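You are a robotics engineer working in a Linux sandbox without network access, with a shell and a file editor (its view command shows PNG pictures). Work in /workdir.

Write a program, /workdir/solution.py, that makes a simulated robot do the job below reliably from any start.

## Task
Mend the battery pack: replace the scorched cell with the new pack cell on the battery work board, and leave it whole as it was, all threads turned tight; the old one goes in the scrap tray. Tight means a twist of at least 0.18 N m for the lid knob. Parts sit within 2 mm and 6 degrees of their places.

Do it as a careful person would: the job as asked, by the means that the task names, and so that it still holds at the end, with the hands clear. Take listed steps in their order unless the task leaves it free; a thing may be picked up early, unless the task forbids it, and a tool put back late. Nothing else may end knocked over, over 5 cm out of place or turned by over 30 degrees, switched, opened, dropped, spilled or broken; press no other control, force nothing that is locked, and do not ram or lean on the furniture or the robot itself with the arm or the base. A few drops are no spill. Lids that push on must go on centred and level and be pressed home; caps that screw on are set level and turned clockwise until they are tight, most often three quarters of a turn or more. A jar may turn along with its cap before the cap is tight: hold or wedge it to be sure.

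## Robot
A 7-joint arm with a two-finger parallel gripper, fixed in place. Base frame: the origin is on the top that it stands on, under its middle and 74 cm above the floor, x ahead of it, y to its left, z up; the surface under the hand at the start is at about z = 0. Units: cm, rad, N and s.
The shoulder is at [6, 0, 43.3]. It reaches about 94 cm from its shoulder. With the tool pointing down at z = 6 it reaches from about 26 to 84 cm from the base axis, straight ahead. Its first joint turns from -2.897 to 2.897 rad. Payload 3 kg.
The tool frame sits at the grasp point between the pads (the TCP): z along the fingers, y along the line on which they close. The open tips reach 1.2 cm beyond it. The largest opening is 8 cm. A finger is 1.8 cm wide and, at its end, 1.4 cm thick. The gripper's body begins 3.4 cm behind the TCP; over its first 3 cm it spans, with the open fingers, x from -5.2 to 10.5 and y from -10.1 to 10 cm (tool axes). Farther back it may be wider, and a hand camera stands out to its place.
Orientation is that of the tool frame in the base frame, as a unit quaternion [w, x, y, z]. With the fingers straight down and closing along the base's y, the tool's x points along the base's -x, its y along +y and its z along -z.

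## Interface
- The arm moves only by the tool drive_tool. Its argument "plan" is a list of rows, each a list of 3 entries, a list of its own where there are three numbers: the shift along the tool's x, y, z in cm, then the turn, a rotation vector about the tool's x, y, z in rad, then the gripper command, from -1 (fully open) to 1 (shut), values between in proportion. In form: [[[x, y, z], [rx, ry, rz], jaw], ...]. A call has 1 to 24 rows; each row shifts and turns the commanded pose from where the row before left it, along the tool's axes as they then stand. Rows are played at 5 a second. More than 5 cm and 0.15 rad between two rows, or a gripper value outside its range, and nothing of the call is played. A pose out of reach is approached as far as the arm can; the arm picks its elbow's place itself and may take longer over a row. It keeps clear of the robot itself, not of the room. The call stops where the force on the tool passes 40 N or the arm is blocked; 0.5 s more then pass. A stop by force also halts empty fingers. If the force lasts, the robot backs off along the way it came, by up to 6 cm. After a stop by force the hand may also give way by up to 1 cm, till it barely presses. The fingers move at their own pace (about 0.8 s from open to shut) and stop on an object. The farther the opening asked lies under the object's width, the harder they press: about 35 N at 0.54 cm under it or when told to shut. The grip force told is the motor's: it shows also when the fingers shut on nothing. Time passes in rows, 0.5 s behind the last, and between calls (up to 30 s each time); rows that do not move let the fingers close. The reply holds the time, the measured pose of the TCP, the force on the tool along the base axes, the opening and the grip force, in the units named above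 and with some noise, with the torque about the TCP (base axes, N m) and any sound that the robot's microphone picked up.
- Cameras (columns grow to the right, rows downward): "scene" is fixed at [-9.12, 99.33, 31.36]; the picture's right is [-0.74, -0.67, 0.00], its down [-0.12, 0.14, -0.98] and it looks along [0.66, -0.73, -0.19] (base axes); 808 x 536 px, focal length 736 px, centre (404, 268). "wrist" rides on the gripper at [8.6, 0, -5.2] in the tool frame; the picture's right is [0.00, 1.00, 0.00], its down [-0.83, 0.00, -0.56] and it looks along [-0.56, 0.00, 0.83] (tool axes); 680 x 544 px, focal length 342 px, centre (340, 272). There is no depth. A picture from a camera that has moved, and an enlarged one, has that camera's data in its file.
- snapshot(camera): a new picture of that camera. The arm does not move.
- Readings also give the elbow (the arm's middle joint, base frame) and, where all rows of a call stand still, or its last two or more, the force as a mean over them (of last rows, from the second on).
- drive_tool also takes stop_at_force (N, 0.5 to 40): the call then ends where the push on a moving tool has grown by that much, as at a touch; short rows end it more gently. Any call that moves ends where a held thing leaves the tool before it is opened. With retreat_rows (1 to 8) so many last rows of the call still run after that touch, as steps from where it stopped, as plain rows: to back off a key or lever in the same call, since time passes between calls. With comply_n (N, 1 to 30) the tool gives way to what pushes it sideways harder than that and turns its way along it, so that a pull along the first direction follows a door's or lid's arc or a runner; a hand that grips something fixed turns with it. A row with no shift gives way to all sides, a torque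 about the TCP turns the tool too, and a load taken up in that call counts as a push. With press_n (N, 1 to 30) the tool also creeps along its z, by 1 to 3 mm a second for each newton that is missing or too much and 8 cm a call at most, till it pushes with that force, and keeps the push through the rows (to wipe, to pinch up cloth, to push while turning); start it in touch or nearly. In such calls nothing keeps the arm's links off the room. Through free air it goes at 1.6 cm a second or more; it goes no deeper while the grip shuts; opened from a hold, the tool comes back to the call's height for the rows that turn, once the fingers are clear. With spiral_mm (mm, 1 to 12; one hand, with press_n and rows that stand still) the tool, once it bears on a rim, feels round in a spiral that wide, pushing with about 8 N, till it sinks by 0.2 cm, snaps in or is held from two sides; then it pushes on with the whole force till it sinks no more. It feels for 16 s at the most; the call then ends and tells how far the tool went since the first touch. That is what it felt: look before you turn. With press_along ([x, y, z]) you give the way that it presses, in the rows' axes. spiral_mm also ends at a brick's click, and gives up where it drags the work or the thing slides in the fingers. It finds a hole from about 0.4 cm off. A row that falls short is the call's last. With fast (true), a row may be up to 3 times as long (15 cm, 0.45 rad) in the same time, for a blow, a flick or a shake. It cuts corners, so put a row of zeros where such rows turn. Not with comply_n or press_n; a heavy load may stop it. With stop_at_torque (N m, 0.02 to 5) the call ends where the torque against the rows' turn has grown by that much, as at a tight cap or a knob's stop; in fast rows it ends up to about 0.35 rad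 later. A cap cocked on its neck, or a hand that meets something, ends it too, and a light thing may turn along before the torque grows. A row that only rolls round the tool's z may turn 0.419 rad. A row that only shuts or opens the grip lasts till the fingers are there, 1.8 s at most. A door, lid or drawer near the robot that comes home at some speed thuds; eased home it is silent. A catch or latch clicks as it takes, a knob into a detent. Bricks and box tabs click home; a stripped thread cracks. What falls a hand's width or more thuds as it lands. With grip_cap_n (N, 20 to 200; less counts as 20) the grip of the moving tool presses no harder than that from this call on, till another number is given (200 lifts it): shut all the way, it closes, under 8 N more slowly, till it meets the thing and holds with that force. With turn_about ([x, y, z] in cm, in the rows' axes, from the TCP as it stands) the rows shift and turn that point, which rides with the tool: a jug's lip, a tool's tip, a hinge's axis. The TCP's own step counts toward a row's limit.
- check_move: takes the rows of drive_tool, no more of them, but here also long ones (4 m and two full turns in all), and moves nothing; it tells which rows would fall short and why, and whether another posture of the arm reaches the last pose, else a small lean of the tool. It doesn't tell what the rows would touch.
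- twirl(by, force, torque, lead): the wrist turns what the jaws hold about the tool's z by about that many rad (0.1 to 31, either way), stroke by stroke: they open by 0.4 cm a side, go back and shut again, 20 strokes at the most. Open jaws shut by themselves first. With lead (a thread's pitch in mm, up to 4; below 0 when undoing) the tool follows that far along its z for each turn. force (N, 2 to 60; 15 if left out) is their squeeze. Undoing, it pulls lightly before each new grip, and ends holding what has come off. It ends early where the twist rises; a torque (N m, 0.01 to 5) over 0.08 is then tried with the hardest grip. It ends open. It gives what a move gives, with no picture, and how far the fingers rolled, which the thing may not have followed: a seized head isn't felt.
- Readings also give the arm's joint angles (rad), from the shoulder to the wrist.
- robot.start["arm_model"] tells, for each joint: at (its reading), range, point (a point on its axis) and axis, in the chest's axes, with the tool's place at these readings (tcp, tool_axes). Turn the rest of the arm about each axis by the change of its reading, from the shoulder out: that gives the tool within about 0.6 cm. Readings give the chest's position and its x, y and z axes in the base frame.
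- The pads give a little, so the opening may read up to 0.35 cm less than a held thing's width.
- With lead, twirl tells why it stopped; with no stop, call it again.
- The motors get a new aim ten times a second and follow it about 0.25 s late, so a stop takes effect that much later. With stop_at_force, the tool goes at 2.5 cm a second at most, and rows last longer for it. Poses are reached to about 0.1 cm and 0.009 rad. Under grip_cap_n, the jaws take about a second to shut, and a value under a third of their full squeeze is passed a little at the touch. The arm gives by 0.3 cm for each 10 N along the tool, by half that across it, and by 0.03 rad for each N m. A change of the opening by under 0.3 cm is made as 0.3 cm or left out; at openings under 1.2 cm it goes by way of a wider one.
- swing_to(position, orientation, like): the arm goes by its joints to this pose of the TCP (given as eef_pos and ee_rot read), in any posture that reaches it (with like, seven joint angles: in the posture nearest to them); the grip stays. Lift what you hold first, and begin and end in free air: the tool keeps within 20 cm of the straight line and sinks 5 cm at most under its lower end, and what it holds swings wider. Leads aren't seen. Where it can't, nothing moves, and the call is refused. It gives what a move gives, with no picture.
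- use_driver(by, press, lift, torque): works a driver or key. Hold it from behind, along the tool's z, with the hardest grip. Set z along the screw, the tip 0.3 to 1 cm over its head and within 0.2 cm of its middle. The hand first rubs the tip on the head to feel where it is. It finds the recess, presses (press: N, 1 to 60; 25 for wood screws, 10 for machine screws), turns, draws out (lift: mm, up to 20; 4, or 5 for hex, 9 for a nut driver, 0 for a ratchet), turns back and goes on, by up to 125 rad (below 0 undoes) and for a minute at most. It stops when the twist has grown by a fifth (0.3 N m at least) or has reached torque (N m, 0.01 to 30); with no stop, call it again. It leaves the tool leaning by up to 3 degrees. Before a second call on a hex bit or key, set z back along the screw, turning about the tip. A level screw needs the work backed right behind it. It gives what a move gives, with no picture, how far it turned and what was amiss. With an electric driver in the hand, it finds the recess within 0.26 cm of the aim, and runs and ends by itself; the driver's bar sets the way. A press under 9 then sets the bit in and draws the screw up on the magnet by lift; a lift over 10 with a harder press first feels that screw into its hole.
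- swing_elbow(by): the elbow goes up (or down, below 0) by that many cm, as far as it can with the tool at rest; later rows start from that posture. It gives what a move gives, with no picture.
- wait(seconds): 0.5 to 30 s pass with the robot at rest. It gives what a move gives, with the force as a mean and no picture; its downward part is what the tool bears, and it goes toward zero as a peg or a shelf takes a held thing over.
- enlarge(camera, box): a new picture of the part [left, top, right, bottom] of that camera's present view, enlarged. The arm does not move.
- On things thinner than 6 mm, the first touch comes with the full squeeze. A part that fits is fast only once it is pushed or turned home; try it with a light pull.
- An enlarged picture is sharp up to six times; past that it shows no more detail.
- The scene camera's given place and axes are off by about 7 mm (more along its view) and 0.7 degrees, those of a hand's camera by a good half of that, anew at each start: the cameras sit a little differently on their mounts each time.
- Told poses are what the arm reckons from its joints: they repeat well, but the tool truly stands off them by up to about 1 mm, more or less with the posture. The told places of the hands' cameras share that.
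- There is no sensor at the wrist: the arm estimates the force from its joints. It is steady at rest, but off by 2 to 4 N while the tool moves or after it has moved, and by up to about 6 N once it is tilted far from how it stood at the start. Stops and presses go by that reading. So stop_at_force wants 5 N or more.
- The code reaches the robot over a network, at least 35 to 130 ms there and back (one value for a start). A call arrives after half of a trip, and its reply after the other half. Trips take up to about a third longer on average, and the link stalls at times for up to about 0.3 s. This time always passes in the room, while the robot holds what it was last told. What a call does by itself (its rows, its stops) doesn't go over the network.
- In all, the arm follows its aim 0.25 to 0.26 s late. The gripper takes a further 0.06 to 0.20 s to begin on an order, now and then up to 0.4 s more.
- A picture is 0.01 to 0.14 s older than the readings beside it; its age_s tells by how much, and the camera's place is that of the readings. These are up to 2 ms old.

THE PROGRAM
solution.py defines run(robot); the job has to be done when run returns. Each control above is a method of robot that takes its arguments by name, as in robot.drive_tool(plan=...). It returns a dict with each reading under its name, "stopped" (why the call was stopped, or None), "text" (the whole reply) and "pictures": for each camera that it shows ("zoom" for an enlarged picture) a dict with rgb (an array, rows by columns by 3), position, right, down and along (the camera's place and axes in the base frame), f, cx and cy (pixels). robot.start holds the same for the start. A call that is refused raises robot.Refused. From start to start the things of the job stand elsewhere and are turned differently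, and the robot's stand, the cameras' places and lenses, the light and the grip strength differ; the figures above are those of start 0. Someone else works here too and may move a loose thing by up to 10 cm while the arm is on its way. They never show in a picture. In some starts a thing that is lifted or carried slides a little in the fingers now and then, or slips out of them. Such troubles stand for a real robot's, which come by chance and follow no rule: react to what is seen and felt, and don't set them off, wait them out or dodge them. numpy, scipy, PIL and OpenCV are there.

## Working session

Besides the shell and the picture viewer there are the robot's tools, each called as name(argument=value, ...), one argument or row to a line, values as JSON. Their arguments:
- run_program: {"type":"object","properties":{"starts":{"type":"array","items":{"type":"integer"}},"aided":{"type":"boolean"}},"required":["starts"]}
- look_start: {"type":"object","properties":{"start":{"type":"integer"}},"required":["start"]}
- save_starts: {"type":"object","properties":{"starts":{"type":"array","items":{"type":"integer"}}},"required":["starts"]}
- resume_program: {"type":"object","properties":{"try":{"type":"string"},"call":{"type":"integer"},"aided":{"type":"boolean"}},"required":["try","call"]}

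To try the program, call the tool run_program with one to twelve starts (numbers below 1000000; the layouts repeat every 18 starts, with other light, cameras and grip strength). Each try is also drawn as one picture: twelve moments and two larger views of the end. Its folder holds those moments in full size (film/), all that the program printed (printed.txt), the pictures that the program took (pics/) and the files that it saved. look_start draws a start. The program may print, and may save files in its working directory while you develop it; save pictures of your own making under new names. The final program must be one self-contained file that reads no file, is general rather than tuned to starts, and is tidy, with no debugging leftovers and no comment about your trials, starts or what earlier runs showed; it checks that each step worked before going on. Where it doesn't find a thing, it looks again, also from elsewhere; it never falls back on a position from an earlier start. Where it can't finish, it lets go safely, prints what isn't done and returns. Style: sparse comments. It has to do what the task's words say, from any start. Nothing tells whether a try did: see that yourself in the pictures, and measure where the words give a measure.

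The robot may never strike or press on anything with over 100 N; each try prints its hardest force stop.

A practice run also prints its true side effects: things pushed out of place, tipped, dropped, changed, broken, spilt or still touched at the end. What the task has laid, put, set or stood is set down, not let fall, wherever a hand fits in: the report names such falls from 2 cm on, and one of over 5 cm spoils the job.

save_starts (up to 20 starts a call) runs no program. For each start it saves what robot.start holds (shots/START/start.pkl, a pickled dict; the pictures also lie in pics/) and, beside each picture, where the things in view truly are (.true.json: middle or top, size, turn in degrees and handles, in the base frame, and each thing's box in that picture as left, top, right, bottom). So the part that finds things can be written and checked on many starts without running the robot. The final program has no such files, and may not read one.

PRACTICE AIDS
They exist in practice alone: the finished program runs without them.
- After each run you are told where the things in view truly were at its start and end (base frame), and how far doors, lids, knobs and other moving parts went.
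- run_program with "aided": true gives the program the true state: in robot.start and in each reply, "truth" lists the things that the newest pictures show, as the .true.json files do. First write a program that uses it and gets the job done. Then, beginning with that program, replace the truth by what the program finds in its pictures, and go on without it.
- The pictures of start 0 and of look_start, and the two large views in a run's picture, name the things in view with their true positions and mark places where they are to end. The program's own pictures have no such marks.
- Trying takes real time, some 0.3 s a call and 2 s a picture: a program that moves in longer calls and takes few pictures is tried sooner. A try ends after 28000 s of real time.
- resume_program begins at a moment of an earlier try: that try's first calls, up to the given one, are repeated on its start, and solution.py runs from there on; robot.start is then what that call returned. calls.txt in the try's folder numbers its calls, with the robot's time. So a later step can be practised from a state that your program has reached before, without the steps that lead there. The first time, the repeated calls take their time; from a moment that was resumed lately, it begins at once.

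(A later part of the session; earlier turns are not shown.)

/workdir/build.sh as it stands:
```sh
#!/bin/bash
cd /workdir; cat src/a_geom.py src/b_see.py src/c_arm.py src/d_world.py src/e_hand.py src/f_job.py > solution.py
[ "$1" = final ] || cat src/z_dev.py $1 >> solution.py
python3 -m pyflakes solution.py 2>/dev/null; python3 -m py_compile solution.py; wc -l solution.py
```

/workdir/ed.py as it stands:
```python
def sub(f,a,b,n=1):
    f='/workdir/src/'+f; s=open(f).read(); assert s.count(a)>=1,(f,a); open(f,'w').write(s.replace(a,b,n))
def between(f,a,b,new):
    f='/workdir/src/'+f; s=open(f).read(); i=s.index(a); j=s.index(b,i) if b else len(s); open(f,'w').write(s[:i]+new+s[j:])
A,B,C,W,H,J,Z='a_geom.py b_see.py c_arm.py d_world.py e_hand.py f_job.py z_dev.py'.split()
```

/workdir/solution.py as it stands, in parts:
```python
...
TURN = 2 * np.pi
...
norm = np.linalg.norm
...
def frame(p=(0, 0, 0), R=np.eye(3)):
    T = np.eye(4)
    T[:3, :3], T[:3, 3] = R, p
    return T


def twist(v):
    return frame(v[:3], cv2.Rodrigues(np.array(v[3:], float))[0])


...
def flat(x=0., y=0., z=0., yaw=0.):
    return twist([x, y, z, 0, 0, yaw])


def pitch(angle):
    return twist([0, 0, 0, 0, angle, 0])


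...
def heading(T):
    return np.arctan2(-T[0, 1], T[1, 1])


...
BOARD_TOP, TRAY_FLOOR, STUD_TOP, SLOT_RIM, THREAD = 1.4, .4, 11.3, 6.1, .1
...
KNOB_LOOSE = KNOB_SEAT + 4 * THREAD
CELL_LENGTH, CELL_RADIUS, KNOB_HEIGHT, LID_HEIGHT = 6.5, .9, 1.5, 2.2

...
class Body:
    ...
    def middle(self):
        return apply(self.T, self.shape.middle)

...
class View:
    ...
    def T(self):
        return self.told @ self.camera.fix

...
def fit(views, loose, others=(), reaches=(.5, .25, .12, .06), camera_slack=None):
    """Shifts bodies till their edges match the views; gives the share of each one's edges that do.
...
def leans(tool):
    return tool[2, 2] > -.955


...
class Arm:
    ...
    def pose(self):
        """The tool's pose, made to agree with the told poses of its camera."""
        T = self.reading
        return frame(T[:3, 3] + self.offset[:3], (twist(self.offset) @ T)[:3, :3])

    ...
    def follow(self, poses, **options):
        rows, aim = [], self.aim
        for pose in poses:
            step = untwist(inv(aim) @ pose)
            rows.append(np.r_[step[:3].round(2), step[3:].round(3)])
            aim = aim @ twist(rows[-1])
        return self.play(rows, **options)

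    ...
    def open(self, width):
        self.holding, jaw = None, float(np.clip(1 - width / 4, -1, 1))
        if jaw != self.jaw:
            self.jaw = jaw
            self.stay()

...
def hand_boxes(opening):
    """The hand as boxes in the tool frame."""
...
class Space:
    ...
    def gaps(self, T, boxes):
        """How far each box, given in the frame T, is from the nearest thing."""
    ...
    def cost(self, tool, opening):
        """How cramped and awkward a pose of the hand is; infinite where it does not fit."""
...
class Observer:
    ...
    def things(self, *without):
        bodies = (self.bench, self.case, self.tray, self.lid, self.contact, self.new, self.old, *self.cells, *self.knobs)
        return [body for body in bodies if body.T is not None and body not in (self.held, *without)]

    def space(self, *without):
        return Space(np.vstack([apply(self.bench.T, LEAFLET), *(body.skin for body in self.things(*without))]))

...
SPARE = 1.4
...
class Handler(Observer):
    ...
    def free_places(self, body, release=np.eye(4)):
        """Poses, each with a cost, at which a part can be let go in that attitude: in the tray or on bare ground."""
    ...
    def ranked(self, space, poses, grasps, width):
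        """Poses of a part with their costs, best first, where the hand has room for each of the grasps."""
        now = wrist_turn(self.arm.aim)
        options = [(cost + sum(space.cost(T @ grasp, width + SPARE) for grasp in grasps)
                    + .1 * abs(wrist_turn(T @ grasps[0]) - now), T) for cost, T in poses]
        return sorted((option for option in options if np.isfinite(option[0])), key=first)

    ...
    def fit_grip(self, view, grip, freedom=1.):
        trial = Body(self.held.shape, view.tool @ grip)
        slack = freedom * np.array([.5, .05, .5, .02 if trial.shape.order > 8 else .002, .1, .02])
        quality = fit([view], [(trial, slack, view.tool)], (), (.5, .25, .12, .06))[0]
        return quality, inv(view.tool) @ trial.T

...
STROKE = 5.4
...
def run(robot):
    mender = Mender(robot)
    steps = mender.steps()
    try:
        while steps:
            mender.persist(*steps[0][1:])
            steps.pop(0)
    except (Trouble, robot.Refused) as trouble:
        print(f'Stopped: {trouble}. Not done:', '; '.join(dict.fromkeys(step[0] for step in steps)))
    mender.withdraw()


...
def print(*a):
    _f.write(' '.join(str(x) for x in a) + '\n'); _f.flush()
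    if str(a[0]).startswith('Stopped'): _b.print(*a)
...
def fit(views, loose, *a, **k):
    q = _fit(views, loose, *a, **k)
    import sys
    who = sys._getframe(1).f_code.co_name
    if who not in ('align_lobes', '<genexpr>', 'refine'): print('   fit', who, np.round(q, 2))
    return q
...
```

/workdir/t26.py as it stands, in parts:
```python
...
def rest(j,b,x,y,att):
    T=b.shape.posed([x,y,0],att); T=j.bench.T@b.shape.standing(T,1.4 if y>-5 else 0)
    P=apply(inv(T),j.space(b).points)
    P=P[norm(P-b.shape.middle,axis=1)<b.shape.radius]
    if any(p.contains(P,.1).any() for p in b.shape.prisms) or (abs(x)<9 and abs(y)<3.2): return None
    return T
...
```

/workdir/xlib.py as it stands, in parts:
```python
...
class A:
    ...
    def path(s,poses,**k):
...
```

```bash
cd /workdir && cat src/b_see.py; awk 'length>120' src/[a-f]*.py | wc -l;  awk 'length>130' src/[a-f]*.py | wc -l; python3 -m pyflakes --version; python3 -m pycodestyle --version
```

```text
# Seeing

MOUNT = frame([8.64, 0, -5.14], Rotation.from_rotvec([0, -.5972, 0]).as_matrix() @ [[0, -1, 0], [1, 0, 0], [0, 0, 1]])


def finger_boxes(opening):
    """Corners of the pads and shanks in the tool frame."""
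    boxes = []
    for side in (-1, 1):
        for rings in (((1.25, -.05, 1.5, .95), (-1., -.05, 1.6, .95)), ((-.8, .3, 1.7, 1.), (-3.6, 1.2, 2.9, 1.15)),
                      ((-3.2, .6, 2.9, 1.2), (-4.5, 0, 2.9, 1.2))):
            boxes.append(np.array([[x, side * (opening / 2 + y), z]
                                   for z, inner, outer, half in rings for y in (inner, outer) for x in (-half, half)]))
    return boxes


class Camera:
    def __init__(self):
        self.fix, self.gain = np.eye(4), np.ones(3, np.float32)


class View:
    def __init__(self, picture, camera, opening=None):
        axes = np.c_[picture['right'], picture['down'], picture['along']]
        self.told = frame(picture['position'], Rotation.from_matrix(axes).as_matrix())
        self.tool = self.told @ inv(MOUNT)
        self.raw, self.camera, self.opening = np.asarray(picture['rgb']), camera, opening
        self.f, self.centre = picture['f'], np.array([picture['cx'], picture['cy']]) - .5

    @property
    def T(self):
        return self.told @ self.camera.fix

    @property
    def rgb(self):
        return self.raw * self.camera.gain

    def pixels(self, P):
        depth = np.maximum(P[..., 2:], 1e-3)
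        return np.clip(self.f * P[..., :2] / depth + self.centre, -2e4, 2e4)

    def project(self, P):
        return self.pixels(apply(inv(self.T), P))

    def on_level(self, uv, z):
        T = self.T
        ray = lift((np.reshape(uv, (-1, 2)) - self.centre) / self.f, 1) @ T[:3, :3].T
        return T[:3, 3] + ray * (z - T[2, 3]) / np.minimum(ray[:, 2:], -1e-6)

    def clear(self):
        """1 where no finger is in the way."""
        mask = np.ones(self.raw.shape[:2], np.uint8)
        if self.opening is not None:
            for box in finger_boxes(self.opening):
                cv2.fillConvexPoly(mask, cv2.convexHull(self.project(apply(self.tool, box)).astype(np.int32)), 0)
        return cv2.erode(mask, np.ones((5, 5)), borderValue=0).astype(np.float32)

    def plan(self, image, T, xs, ys):
        """The image as it lies in the xy plane of T, with rows along ys."""
        x, y = np.meshgrid(xs, ys)
        return sample(image, self.project(apply(T, np.stack([x, y, 0 * x], -1))))

    def silhouette(self, body, shrink=1):
        mask = np.zeros(self.raw[::shrink, ::shrink].shape[:2], np.uint8)
        corners = (self.project(apply(body.T, body.shape.corners)) * 16 / shrink).round().astype(np.int32)
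        for prism in np.split(corners, np.cumsum([2 * len(p.outline) for p in body.shape.prisms[:-1]], dtype=int)):
            cv2.fillConvexPoly(mask, cv2.convexHull(prism), 1, shift=4)
        return mask


def sample(image, uv):
    uv = np.asarray(uv, np.float32)
    grid = uv.reshape(len(uv), -1, 2)
    return cv2.remap(image, grid, None, cv2.INTER_LINEAR).reshape(uv.shape[:-1] + image.shape[2:])


def in_sight(view, clear, P, bodies, own=None):
    seen = sample(clear, view.project(P)) > .99
    for body in bodies:
        back = inv(body.T)
        eye, local = apply(back, view.T[:3, 3]), apply(back, P)
        for prism in body.shape.prisms:
            if prism is not own:
                seen &= ~prism.hides(eye, local)
    return seen


def trace(rgb, uv, normal, colour, reach):
    """Looks along each normal for the edge of that colour; gives its offset and how clear it is."""
    steps = np.arange(-np.ceil(reach) - 4.5, np.ceil(reach) + 3.1, .5)
    line = uv[:, None] + steps[:, None] * normal[:, None]
    profile = sum(sample(rgb, line + k * normal[:, None, ::-1] * [-1, 1]) for k in (-1, 0, 1)) / 3
    deep, profile, steps = profile[:, :-11], profile[:, 3:], steps[3:]
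    inside, outside = (profile[:, :-8] + profile[:, 1:-7]) / 2, (profile[:, 8:] + profile[:, 7:-1]) / 2
    slope = norm(profile[:, 5:-3] - profile[:, 3:-5], axis=2)
    steps = steps[4:-4]
    ratio = np.log((inside.sum(2) + 20) / (outside.sum(2) + 20))
    if colour in COLOURS:
        contrast = .5 * ramp(np.abs(ratio), .15, .4) * (colour == 'grey')
        gate = np.maximum(share(inside, colour), .7 * share(deep, colour))
        gate *= np.maximum(1 - share(outside, colour), contrast)
    else:
        gate = ramp({'dark': -ratio, 'light': ratio, 'any': np.abs(ratio)}[colour], .04, .2)
    score = np.sqrt(slope) * gate * np.exp(-.5 * (steps / (.7 * reach + .5)) ** 2)
    best = score.argmax(1)
    rows = np.arange(len(uv))
    peak = np.maximum(slope - .4 * slope[rows, best, None], 0) * (np.abs(steps - steps[best, None]) <= 1.5) + 1e-9
    return (peak * steps).sum(1) / peak.sum(1), gate[rows, best] * ramp(slope[rows, best], 3, 12)


def find_screw(view, grey, T, point, reach):
    steps = np.arange(-1.2, 1.21, .03)
    patch = np.log(view.plan(grey, T @ flat(*point), steps, steps) + 10)
    blob = cv2.GaussianBlur(patch, (0, 0), 7) - cv2.GaussianBlur(patch, (0, 0), 3.5)
    x, y = np.meshgrid(steps, steps)
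    i, j = np.unravel_index(np.argmax(blob * (np.hypot(x, y) < reach)), blob.shape)
    peak = np.maximum(blob - .6 * blob[i, j], 0) * (np.hypot(x - x[i, j], y - y[i, j]) < .2) + 1e-12
    spot = point + [(peak * x).sum() / peak.sum(), (peak * y).sum() / peak.sum(), 0]
    return view.project(apply(T, spot)), ramp(blob[i, j], .03, .08)


def button_outline(view, T):
    """How clearly the plane T shows, near its origin, the round edge of a cell's plus button."""
    steps = np.arange(-1, 1.001, .02)
    plan = cv2.GaussianBlur(np.log(view.plan(view.rgb.mean(2), T, steps, steps) + 10), (0, 0), 1)
    rays = np.stack([circle(radius) for radius in np.arange(.28, .45, .02)])
    return max(np.percentile(np.ptp(sample(plan, (rays + shift + 1) / .02), axis=0), 30)
               for shift in product(np.arange(-.24, .25, .03), repeat=2))


def observe(view, body, others, reach):
    """Rows of model point, pixel found, normal and weight, and the number of points in sight."""
    rgb, clear, T = view.rgb, view.clear(), body.T
    eye = apply(inv(T), view.T[:3, 3])
    rows, expected = [np.zeros((0, 8))], 0
    for part in (*body.shape.prisms, *body.shape.marks):
        edge = part.contour(eye) if part.colour else ()
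        if len(edge):
            edge = edge[in_sight(view, clear, apply(T, edge[:, :3]), others, part)
                        & in_sight(view, clear, apply(T, edge[:, :3]), [body] * isinstance(part, Prism), part)]
        if not len(edge):
            continue
        uv, ahead, out = (view.project(apply(T, edge[:, :3] + d)) for d in (0, .02 * edge[:, 3:6], .02 * edge[:, 6:]))
        normal = unit(ahead - uv)[:, ::-1] * [-1, 1]
        normal *= np.sign(((out - uv) * normal).sum(1))[:, None]
        scale = view.f / np.median(norm(edge[:, :3] - eye, axis=1))
        if body.shape is KNOB and isinstance(part, Prism):
            outer = sample(view.silhouette(body), uv + (.15 * scale + 1) * normal) == 0
            edge, uv, normal = edge[outer], uv[outer], normal[outer]
            if not len(edge):
                continue
        span = min(reach, .2) if isinstance(part, Mark) else reach
        offset, weight = trace(rgb, uv, normal, part.colour, max(1.5, span * scale))
        rows.append(np.c_[edge[:, :3], uv + offset[:, None] * normal, normal, weight])
        expected += len(edge)
    for point in body.shape.screws:
        if in_sight(view, clear, apply(T, point + lift(circle(.5, 6), .05)), [body, *others]).all():
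            uv, weight = find_screw(view, rgb.mean(2), T, point, min(reach + .1, .45))
            rows.append(np.array([[*point, *uv, *normal, weight] for normal in np.eye(2)] * 12))
            expected += 24
    return np.vstack(rows), expected


def fit(views, loose, others=(), reaches=(.5, .25, .12, .06), camera_slack=None):
    """Shifts bodies till their edges match the views; gives the share of each one's edges that do.

    loose holds a body, how far each of its six coordinates may be off, and optionally the frame that these refer to.
    """
    bodies = [entry[0] for entry in loose]
    pivots = [entry[2] if len(entry) > 2 else entry[0].T for entry in loose]
    tails = [inv(pivot) @ body.T for pivot, body in zip(pivots, bodies)]
    camera, first_fix = views[0].camera, views[0].camera.fix
    slack = np.array([entry[1] for entry in loose] + [camera_slack or [0] * 6], float)
    x = np.zeros(np.count_nonzero(slack))

    def place(x):
        v = slack.copy()
        v[slack > 0] *= x
        for body, pivot, tail, step in zip(bodies, pivots, tails, v):
            body.T = pivot @ twist(step) @ tail
        camera.fix = first_fix @ twist(v[-1])

    def misses(x):
        place(x)
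        return np.concatenate([((view.project(apply(body.T, rows[:, :3])) - rows[:, 3:5]) * rows[:, 5:7]).sum(1)
                               for view, body, rows, _ in seen])

    for reach in reaches:
        seen = [(view, body, *observe(view, body, [b for b in (*bodies, *others) if b is not body], reach))
                for view in views for body in bodies]
        weight = np.concatenate([rows[:, 7] for _, _, rows, _ in seen])
        for spread in (max(1., 12 * reach), max(.7, 6 * reach), .7):
            miss = misses(x)
            J = np.stack([(misses(x + 1e-3 * step) - miss) / 1e-3 for step in np.eye(len(x))], 1)
            w = weight / (1 + (miss / spread) ** 2)
            x = x - np.linalg.solve(J.T @ (w[:, None] * J) + np.eye(len(x)), J.T @ (w * miss) + x)
    good = (np.abs(misses(x)) < 1.2) * (weight > .3)
    owner = np.concatenate([np.full(len(rows), bodies.index(body)) for _, body, rows, _ in seen])
    return [good[owner == i].sum() / max(20, sum(n for _, b, _, n in seen if b is body)) for i, body in enumerate(bodies)]


def on_ground(body, slack=1.):
    """An entry for fit that lets a thing slide and turn as it could where it rests."""
    axis = body.T[:3, 2]
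    rolls = body.shape is KNOB and abs(axis[2]) < .1
    turns = body.shape.order < 9 or abs(axis[2]) < .9
    return body, slack * np.array([1, 1, 0, .3 * rolls, 0, .3 * turns]), flat(*body.middle, np.arctan2(axis[1], axis[0]))


class Patches:
    """The patches of a shape's colours in a view, at half size, leaving out what the known things explain."""

    def __init__(self, view, shape, known):
        rgb, valid = view.rgb, view.clear()[::2, ::2] > 0
        mask = cv2.GaussianBlur(np.max([share(rgb, colour) for colour in shape.colours], 0), (0, 0), 2)[::2, ::2] > .45
        mask = ndimage.binary_fill_holes(ndimage.binary_opening(mask) if shape is LID else mask)
        for body in known:
            free = cv2.dilate(view.silhouette(body, 2), np.ones((5, 5))) == 0
            if body.shape.colours & shape.colours:
                valid &= free
            elif body.shape is not BENCH:
                valid &= free | mask
        self.view, self.valid = view, valid.astype(np.uint8)
        _, self.labels, stats, self.centres = cv2.connectedComponentsWithStats((mask & valid).astype(np.uint8))
        self.areas = np.r_[0, stats[1:, cv2.CC_STAT_AREA]]
        self.support = np.where(cv2.dilate(np.float32(self.labels > 0), np.ones((7, 7))) > 0, 1, self.valid * -1.)

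    def compare(self, body):
        """The areas shared and covered by the body's silhouette and the patches it meets, and their offset."""
        drawn = self.view.silhouette(body, 2) & self.valid
        counts = np.bincount(self.labels[drawn > 0], minlength=len(self.areas))
        areas, shared = self.areas * (counts > .1 * np.minimum(self.areas, counts.sum())), counts[1:].sum()
        if not areas.any():
            return 0, counts.sum(), None
        moments = cv2.moments(drawn)
        offset = areas @ self.centres / areas.sum() - np.array([moments['m10'], moments['m01']]) / moments['m00']
        return shared, max(areas.sum(), shared) + counts[0], 2 * offset


def whereabouts(patches, shape, level, allowed):
    """Points on things of the shape's colour, likeliest first, each with the view that shows it."""
    found = []
    for own in patches:
        view = own.view
        for label in np.flatnonzero(own.areas > 10):
            uv = 2 * own.centres[label]
            ground = level(view.on_level(uv, BOARD_TOP + 1)[0])
            heights = ground + np.arange(1, 12 - ground, .5)
            P = np.vstack([view.on_level(uv, z) for z in heights])
            support = sum(sample(np.float32(other.support), other.view.project(P) / 2) for other in patches) - .03 * heights
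            p = P[support.argmax()]
            area = own.areas[label] * (2 * norm(p - view.T[:3, 3]) / view.f) ** 2
            size = area / np.prod(np.ptp(shape.corners, axis=0)) ** (2 / 3)
            if allowed(p) and .15 < size < 5:
                found.append((support.max() + min(size, 1), p, view))
    points = []
    for _, p, view in sorted(found, key=first, reverse=True):
        if all(norm(p - other) > 1.5 for other, _ in points):
            points.append((p, view))
    return points


def overlay(patches, body, height_slack, rounds=3):
    """Shifts a body till its silhouettes lie on the patches; gives how well they agreed in the last round."""
    patches = sorted(patches, key=lambda own: norm(own.view.project(body.middle) - own.view.centre) / 40
                     + norm(own.view.T[:3, 3] - body.middle))[:3]
    for _ in range(rounds):
        results = [own.compare(body) for own in patches]
        rows, offsets = [np.diag([.5, .5, 1 / height_slack])], [np.zeros(3)]
        for own, (_, _, offset) in zip(patches, results):
            if offset is not None:
                uv = own.view.project(body.middle + np.r_[np.zeros((1, 3)), .1 * np.eye(3)])
                rows.append(10 * (uv[1:] - uv[0]).T)
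                offsets.append(offset)
        agreement = sum(r[0] for r in results) / max(sum(r[1] for r in results), 1)
        if agreement < .08:
            break
        body.T = flat(*np.linalg.lstsq(np.vstack(rows), np.concatenate(offsets), rcond=None)[0]) @ body.T
    return agreement


def attitudes(shape):
    """Ways for a loose thing to rest and to lean, leaving out those that differ only by being upside down."""
    yaws = [flat(yaw=yaw) for yaw in np.arange(0, np.pi, min(.9 / shape.radius, .4))]
    if shape.order > 1:
        return ([np.eye(4), *(yaw @ pitch(np.pi / 2) for yaw in yaws)],
                [yaw @ pitch(angle) for yaw in yaws for angle in (np.pi / 2, -1.1, 1.1, -.6, .6)] + [np.eye(4)])
    rests = [np.eye(4), *shape.sides]
    leans = [pitch(angle) @ roll for angle in (0, -.3, .3, -.65, .65, -1, 1) for roll in (np.eye(4), ON_SIDE)]
    return tuple([yaw @ T for yaw in yaws for T in group] for group in (rests, leans * (shape is not TRAY)))


def match_bench(view, around=None, step=.5):
    """The likeliest pose of the work board in one view, and its score."""
    rgb, clear = view.rgb, view.clear()
    reach = 130 if around is None else 40
    origin = np.zeros(2) if around is None else around[:2, 3]
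    grid = np.arange(-reach, reach + .01, step)
    layers = {}
    for colour, z, bias in (('cool', BOARD_TOP, .5), ('orange', 2.4, 0), ('red', KNOB_SEAT + 1.1, 0)):
        image = cv2.GaussianBlur((share(rgb, colour) - bias) * clear, (0, 0), 1)
        layers[colour] = cv2.GaussianBlur(view.plan(image, flat(*origin, z), grid, grid), (0, 0), .4 / step)
    x, y = np.meshgrid(*[np.arange(-36, 36.01, step)] * 2)
    best = (-np.inf, None)
    yaws = np.arange(0, TURN, .05) if around is None else heading(around) + np.arange(-.1, .11, .01)
    for yaw in yaws:
        a, b = x * np.cos(yaw) + y * np.sin(yaw), y * np.cos(yaw) - x * np.sin(yaw)
        board = (np.abs(a) < 29) & (np.abs(b - 5) < 10)
        border = (np.abs(a) < 33) & (b > -9) & (b < 14) & ~board
        knobs = np.hypot(np.abs(a) - STUDS[1], b)
        masks = {'cool': [(board, 1.5), (border, -1.5)],
                 'orange': [(np.hypot(a + 17, b) < 1.6, .7), ((np.abs(a) < 5) & (np.abs(np.abs(b) - 3.7) < .5), .7)],
                 'red': [(knobs < 1.2, 1.), ((np.abs(a) < 4) & (np.abs(b) < 1.2), -1.)]}
        score = sum(cv2.filter2D(layers[colour], -1, sum(w * m / m.sum() for m, w in parts).astype(np.float32),
                                 borderType=cv2.BORDER_CONSTANT) for colour, parts in masks.items())
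        i, j = np.unravel_index(score.argmax(), score.shape)
        if score[i, j] > best[0]:
            best = (score[i, j], flat(origin[0] + grid[j], origin[1] + grid[i], 0, yaw))
    return best


def balance(view, bench):
    """Sets the camera's gains by the work board's colour."""
    xs, ys = np.arange(-27, 27.1), np.arange(5, 14.1)
    T = bench @ flat(z=BOARD_TOP)
    patch = view.plan(view.raw.astype(np.float32), T, xs, ys)
    patch = patch[(view.plan(view.clear(), T, xs, ys) > .99) & (share(patch, 'cool') > .3)]
    if len(patch) > 30:
        view.camera.gain = (BOARD_RGB / np.median(patch, 0)).astype(np.float32)
23
1
python3.13: No module named pyflakes
python3.13: No module named pycodestyle
```

```bash
cd /workdir && grep -nE '^.{121,}$' src/[a-f]*.py; ./build.sh final; python3 - <<'E'
import ast,collections,builtins
src=open('solution.py').read(); t=ast.parse(src)
uses=collections.Counter()
for n in ast.walk(t):
    if isinstance(n,ast.Name) and isinstance(n.ctx,ast.Load): uses[n.id]+=1
    if isinstance(n,ast.Attribute) and isinstance(n.ctx,ast.Load): uses[n.attr]+=1
for n in ast.walk(t):
    if isinstance(n,(ast.FunctionDef,ast.ClassDef)) and not uses[n.name] and not n.name.startswith('__'): print('unused def',n.name)
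    if isinstance(n,ast.alias) and not uses[(n.asname or n.name)]: print('unused import',n.name)
    if isinstance(n,ast.Attribute) and isinstance(n.ctx,ast.Store) and not uses[n.attr]: print('unused attr',n.attr)
for n in t.body:
    if isinstance(n,ast.Assign):
        for m in ast.walk(n):
            if isinstance(m,ast.Name) and isinstance(m.ctx,ast.Store) and not uses[m.id]: print('unused const',m.id)
for f in ast.walk(t):
    if isinstance(f,ast.FunctionDef):
        st={m.id for m in ast.walk(f) if isinstance(m,ast.Name) and isinstance(m.ctx,ast.Store)}|{a.arg for a in f.args.args}
        ld={m.id for m in ast.walk(f) if isinstance(m,ast.Name) and isinstance(m.ctx,ast.Load)}
        if st-ld-{'_','self'}: print('unused local',f.name,st-ld-{'_','self'})
E
```

```text
src/a_geom.py:184:    def __init__(self, prisms, marks=(), screws=(), order=1, width=0., holds=(), pinches=(), turns=(1, 1, 0, 2), sides=()):
src/b_see.py:201:    return [good[owner == i].sum() / max(20, sum(n for _, b, _, n in seen if b is body)) for i, body in enumerate(bodies)]
src/b_see.py:209:    return body, slack * np.array([1, 1, 0, .3 * rolls, 0, .3 * turns]), flat(*body.middle, np.arctan2(axis[1], axis[0]))
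src/b_see.py:252:            support = sum(sample(np.float32(other.support), other.view.project(P) / 2) for other in patches) - .03 * heights
src/c_arm.py:39:    """With the elbow up: the reach from shoulder to wrist, the wrist's bend and the last joint's turn from its middle."""
src/c_arm.py:66:    if not (24 < reach < 71 and bend > (.15 + .1 * swing if leans(tool) else -.45) and abs(turn) < 2.72 and swing < 2.1):
src/c_arm.py:233:        boxes += [[[-x, half + inner, back], [x, half + outer, tip]], [[-x, -half - outer, back], [x, -half - inner, tip]]]
src/d_world.py:22:        bodies = (self.bench, self.case, self.tray, self.lid, self.contact, self.new, self.old, *self.cells, *self.knobs)
src/d_world.py:155:        stands = [(-4, -11, 28, np.pi / 2), (4, -1, 21, -np.pi / 2), (-7, 1, 19, 0), (6, -3, 19, np.pi), (0, 0, 16.5, 0)]
src/d_world.py:224:        return [T for T in seats if all(norm((body.T - T)[:3, 3]) > 1 for body in self.things() if body.shape.order == shape.order > 1)]
src/d_world.py:291:                  ((0, -13, 1), (-24, -13, 1), (-18, 2, 2), (0, 3, -1), (18, 2, 0), (24, -13, 1), (-10, 4, 0), (10, 4, 2),
src/e_hand.py:9:# turns: quarter turns then left to do. release: the part's pose at the end. path: the tool's poses while it is laid flat.
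src/e_hand.py:52:            tool = frame(point, np.c_[np.cross(side * line, down), side * line, down]) @ pitch(lean) @ flat(aside, 0, -back)
src/e_hand.py:128:        """Sets down a part that lies badly nearer to upright, or else where that can be done; False if there is no way."""
src/e_hand.py:133:            if self.ranked(rest, self.free_places(body, way.release), (way.path[::9] or [way.grasp]) + later, way.width):
src/e_hand.py:175:                    yield cost + crowding + sum(rest.cost(flat(*s * stroke) @ tool, 0) for s in (.5, 1)) / 2, tool, stroke
src/e_hand.py:198:        if norm(body.T[:3, 3] - planned[:3, 3]) > .6 or self.space(body).gaps(tool, hand_boxes(width + SPARE)).min() < .08:
src/e_hand.py:221:        quality = fit([view], [(body, slack, flat(*view.tool[:3, 3], heading(view.tool)))], self.things(body), (.3, .15, .06))[0]
src/e_hand.py:246:            slides = [twist([x, 0, z, 0, angle, 0]) for x, z, angle in product((-.6, 0, .6), (-.2, .4, 1), (-.2, 0, .2))]
src/e_hand.py:247:            quality, seen = max([(quality, seen), *(self.fit_grip(view, slide @ self.seen_grip) for slide in slides)], key=first)
src/e_hand.py:262:        """Lets the held part down at goal and sees that it stays there; False, still holding it, where that is not free."""
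src/e_hand.py:295:            goals = self.ranked(space, places, [*grasps, *later], arm.opening) or self.ranked(space, places, grasps, arm.opening)
src/f_job.py:103:        arm.follow([axis @ flat(z=-s * THREAD * STROKE / TURN, yaw=-s * STROKE) @ start for s in np.linspace(0, 1, 41)[1:]])
1822 solution.py
unused const CELL_RADIUS
```

```bash
cd /workdir && python3 - <<'E'
from ed import *
sub(A,"CELL_LENGTH, CELL_RADIUS, KNOB_HEIGHT, LID_HEIGHT = 6.5, .9, 1.5, 2.2","CELL_LENGTH, KNOB_HEIGHT, LID_HEIGHT = 6.5, 1.5, 2.2")
sub(A,"pinches=(), turns=(1, 1, 0, 2), sides=()):","pinches=(),\n                 turns=(1, 1, 0, 2), sides=()):")
sub(B,"if b is body)) for i, body in enumerate(bodies)]","if b is body))\n            for i, body in enumerate(bodies)]")
sub(B,"    return body, slack * np.array([1, 1, 0, .3 * rolls, 0, .3 * turns]), flat(*body.middle, np.arctan2(axis[1], axis[0]))",
"    pivot = flat(*body.middle, np.arctan2(axis[1], axis[0]))\n    return body, slack * np.array([1, 1, 0, .3 * rolls, 0, .3 * turns]), pivot")
sub(B,"for other in patches) - .03 * heights\n","for other in patches)\n            support = support - .03 * heights\n")
sub(C,"With the elbow up: the reach from shoulder to wrist, the wrist's bend and the last joint's turn from its middle.","With the elbow up: the reach from shoulder to wrist, the wrist's bend, the last joint's turn from its middle.")
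sub(C,"    if not (24 < reach < 71 and bend > (.15 + .1 * swing if leans(tool) else -.45) and abs(turn) < 2.72 and swing < 2.1):",
"    least_bend = .15 + .1 * swing if leans(tool) else -.45\n    if not (24 < reach < 71 and bend > least_bend and abs(turn) < 2.72 and swing < 2.1):")
sub(C,"[x, half + outer, tip]], [[-x, -half - outer","[x, half + outer, tip]],\n                  [[-x, -half - outer")
sub(W,"self.new, self.old, *self.cells, *self.knobs)","self.new, self.old,\n                  *self.cells, *self.knobs)")
sub(W,"(-7, 1, 19, 0), (6, -3, 19, np.pi), (0, 0, 16.5, 0)]","(-7, 1, 19, 0), (6, -3, 19, np.pi),\n                  (0, 0, 16.5, 0)]")
sub(W,"        return [T for T in seats if all(norm((body.T - T)[:3, 3]) > 1 for body in self.things() if body.shape.order == shape.order > 1)]",
"        rivals = [body for body in self.things() if body.shape.order == shape.order > 1]\n        return [T for T in seats if all(norm((body.T - T)[:3, 3]) > 1 for body in rivals)]")
sub(W,"(24, -13, 1), (-10, 4, 0), (10, 4, 2),\n                   (-38","(24, -13, 1),\n                   (-10, 4, 0), (10, 4, 2), (-38")
sub(H,"# turns: quarter turns then left to do. release: the part's pose at the end. path: the tool's poses while it is laid flat.","# turns: quarter turns then left to do. release: the part's last pose. path: the tool's poses while it is laid flat.")
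sub(H,"""            tool = frame(point, np.c_[np.cross(side * line, down), side * line, down]) @ pitch(lean) @ flat(aside, 0, -back)
""","""            axes = np.c_[np.cross(side * line, down), side * line, down]
            tool = frame(point, axes) @ pitch(lean) @ flat(aside, 0, -back)
""")
sub(H,"Sets down a part that lies badly nearer to upright, or else where that can be done; False if there is no way.","Sets a badly lying part down nearer to upright, or else where that can be done; False if there is no way.")
sub(H,"""            if self.ranked(rest, self.free_places(body, way.release), (way.path[::9] or [way.grasp]) + later, way.width):
""","""            grasps = (way.path[::9] or [way.grasp]) + later
            if self.ranked(rest, self.free_places(body, way.release), grasps, way.width):
""")
sub(H,"""                    yield cost + crowding + sum(rest.cost(flat(*s * stroke) @ tool, 0) for s in (.5, 1)) / 2, tool, stroke
""","""                    on_the_way = np.mean([rest.cost(flat(*s * stroke) @ tool, 0) for s in (.5, 1)])
                    yield cost + crowding + on_the_way, tool, stroke
""")
sub(H,"""        if norm(body.T[:3, 3] - planned[:3, 3]) > .6 or self.space(body).gaps(tool, hand_boxes(width + SPARE)).min() < .08:
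""","""        cramped = self.space(body).gaps(tool, hand_boxes(width + SPARE)).min() < .08
        if cramped or norm(body.T[:3, 3] - planned[:3, 3]) > .6:
""")
sub(H,"""        quality = fit([view], [(body, slack, flat(*view.tool[:3, 3], heading(view.tool)))], self.things(body), (.3, .15, .06))[0]
""","""        pivot = flat(*view.tool[:3, 3], heading(view.tool))
        quality = fit([view], [(body, slack, pivot)], self.things(body), (.3, .15, .06))[0]
""")
sub(H,"""            slides = [twist([x, 0, z, 0, angle, 0]) for x, z, angle in product((-.6, 0, .6), (-.2, .4, 1), (-.2, 0, .2))]
            quality, seen = max([(quality, seen), *(self.fit_grip(view, slide @ self.seen_grip) for slide in slides)], key=first)
""","""            slid = [self.fit_grip(view, twist([x, 0, z, 0, angle, 0]) @ self.seen_grip)
                    for x, z, angle in product((-.6, 0, .6), (-.2, .4, 1), (-.2, 0, .2))]
            quality, seen = max([(quality, seen), *slid], key=first)
""")
sub(H,"Lets the held part down at goal and sees that it stays there; False, still holding it, where that is not free.","Lets the held part down at goal and sees that it stays; False, still holding it, where that is not free.")
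sub(H,"""            goals = self.ranked(space, places, [*grasps, *later], arm.opening) or self.ranked(space, places, grasps, arm.opening)
""","""            goals = (self.ranked(space, places, [*grasps, *later], arm.opening)
                     or self.ranked(space, places, grasps, arm.opening))
""")
sub(J,"""        arm.follow([axis @ flat(z=-s * THREAD * STROKE / TURN, yaw=-s * STROKE) @ start for s in np.linspace(0, 1, 41)[1:]])
""","""        arm.follow([axis @ flat(z=THREAD * turn / TURN, yaw=turn) @ start for turn in np.linspace(0, -STROKE, 41)[1:]])
""")
E
grep -nE '^.{121,}$' src/[a-f]*.py; ./build.sh final; grep -nE "#|print|open\(" solution.py | grep -v "arm.open\|def open"; timeout 300 python3 t29.py 6 1 | cut -c1-100
```

```text
1838 solution.py
19:# Geometry: poses are 4 x 4 matrices, lengths are in cm.
80:# Colours, with the white balance set so that the lid is neutral.
110:# Shapes
222:# Each shape has its origin under its middle. The case's is on the table, with x towards the tray's end.
282:# Seeing
616:# Moving
884:# Knowing what stands where
947:            # A long move with hand and forearm nearly in line can roll the wrist over.
1060:    def footprint(self, body, margin):
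1223:# Taking things and setting them down
1229:# turns: quarter turns then left to do. release: the part's last pose. path: the tool's poses while it is laid flat.
1247:        # A thin board would twist out of the fingers on the way: it is only leaned over, and sinks flat when let go.
1249:            # The lower end is dragged along a little, so that it cannot jam against the table.
1304:        taken = np.any([self.footprint(other, 6 if other in (self.new, self.tray) else 3)
1308:            outline = self.footprint(Body(shape, self.bench.T @ flat(yaw=yaw) @ release), 1)
1367:                self.ground[self.footprint(body, 7)] = np.nan
1505:            self.ground[self.footprint(Body(body.shape, goal), 2)] = np.nan
1535:            self.ground[self.footprint(self.lid, 3)] = np.nan
1559:# The job
1582:    # Knobs
1708:    # Cells
1734:    # Putting parts in
1799:    # The whole
1837:        print(f'Stopped: {trouble}. Not done:', '; '.join(dict.fromkeys(step[0] for step in steps)))
6 pcb (-19,-9) OK con->(-22,-9,0) 3s
6 pcb (-7,-9) OK fir->(6,-20,0) drag(-5,-14) con->(-32,-15,180) con->(-32,-13,0) 10s
6 lid (18,-9) OK sec->(8,-20,0) drag(16,-15) lid->(-17,-14,0) 8s
6 lid (-10,-8) OK drag(-12,-14) lid->(-17,-14,0) 6s
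6 cell (0,-9) OK new->(17,-16,90) new->(17,-16,0) 3s
6 cell (13,-10) OK new->(17,-16,90) new->(17,-16,0) 3s
6 knob (-12,-9) OK sec->(-16,-11,89) sec->(-13,-18,90) sec->(-13,-18,0) 5s
6 knob (-17,-8) OK sec->(-17,-10,90) sec->(-23,-2,0) 3s
```

```bash
cd /workdir && python3 - <<'E'
from ed import *
sub(J,"    except (Trouble, robot.Refused) as trouble:","    except (Trouble, robot.Refused, ValueError, cv2.error) as trouble:")
E
./build.sh final && cp solution.py old/final_031.py && cp -r src old/src_031 && tail -14 solution.py
```

```text
1838 solution.py
                self.let_go()
            arm.rise(max(26 - arm.aim[2, 3], 0), step=2)


def run(robot):
    mender = Mender(robot)
    steps = mender.steps()
    try:
        while steps:
            mender.persist(*steps[0][1:])
            steps.pop(0)
    except (Trouble, robot.Refused, ValueError, cv2.error) as trouble:
        print(f'Stopped: {trouble}. Not done:', '; '.join(dict.fromkeys(step[0] for step in steps)))
    mender.withdraw()
```

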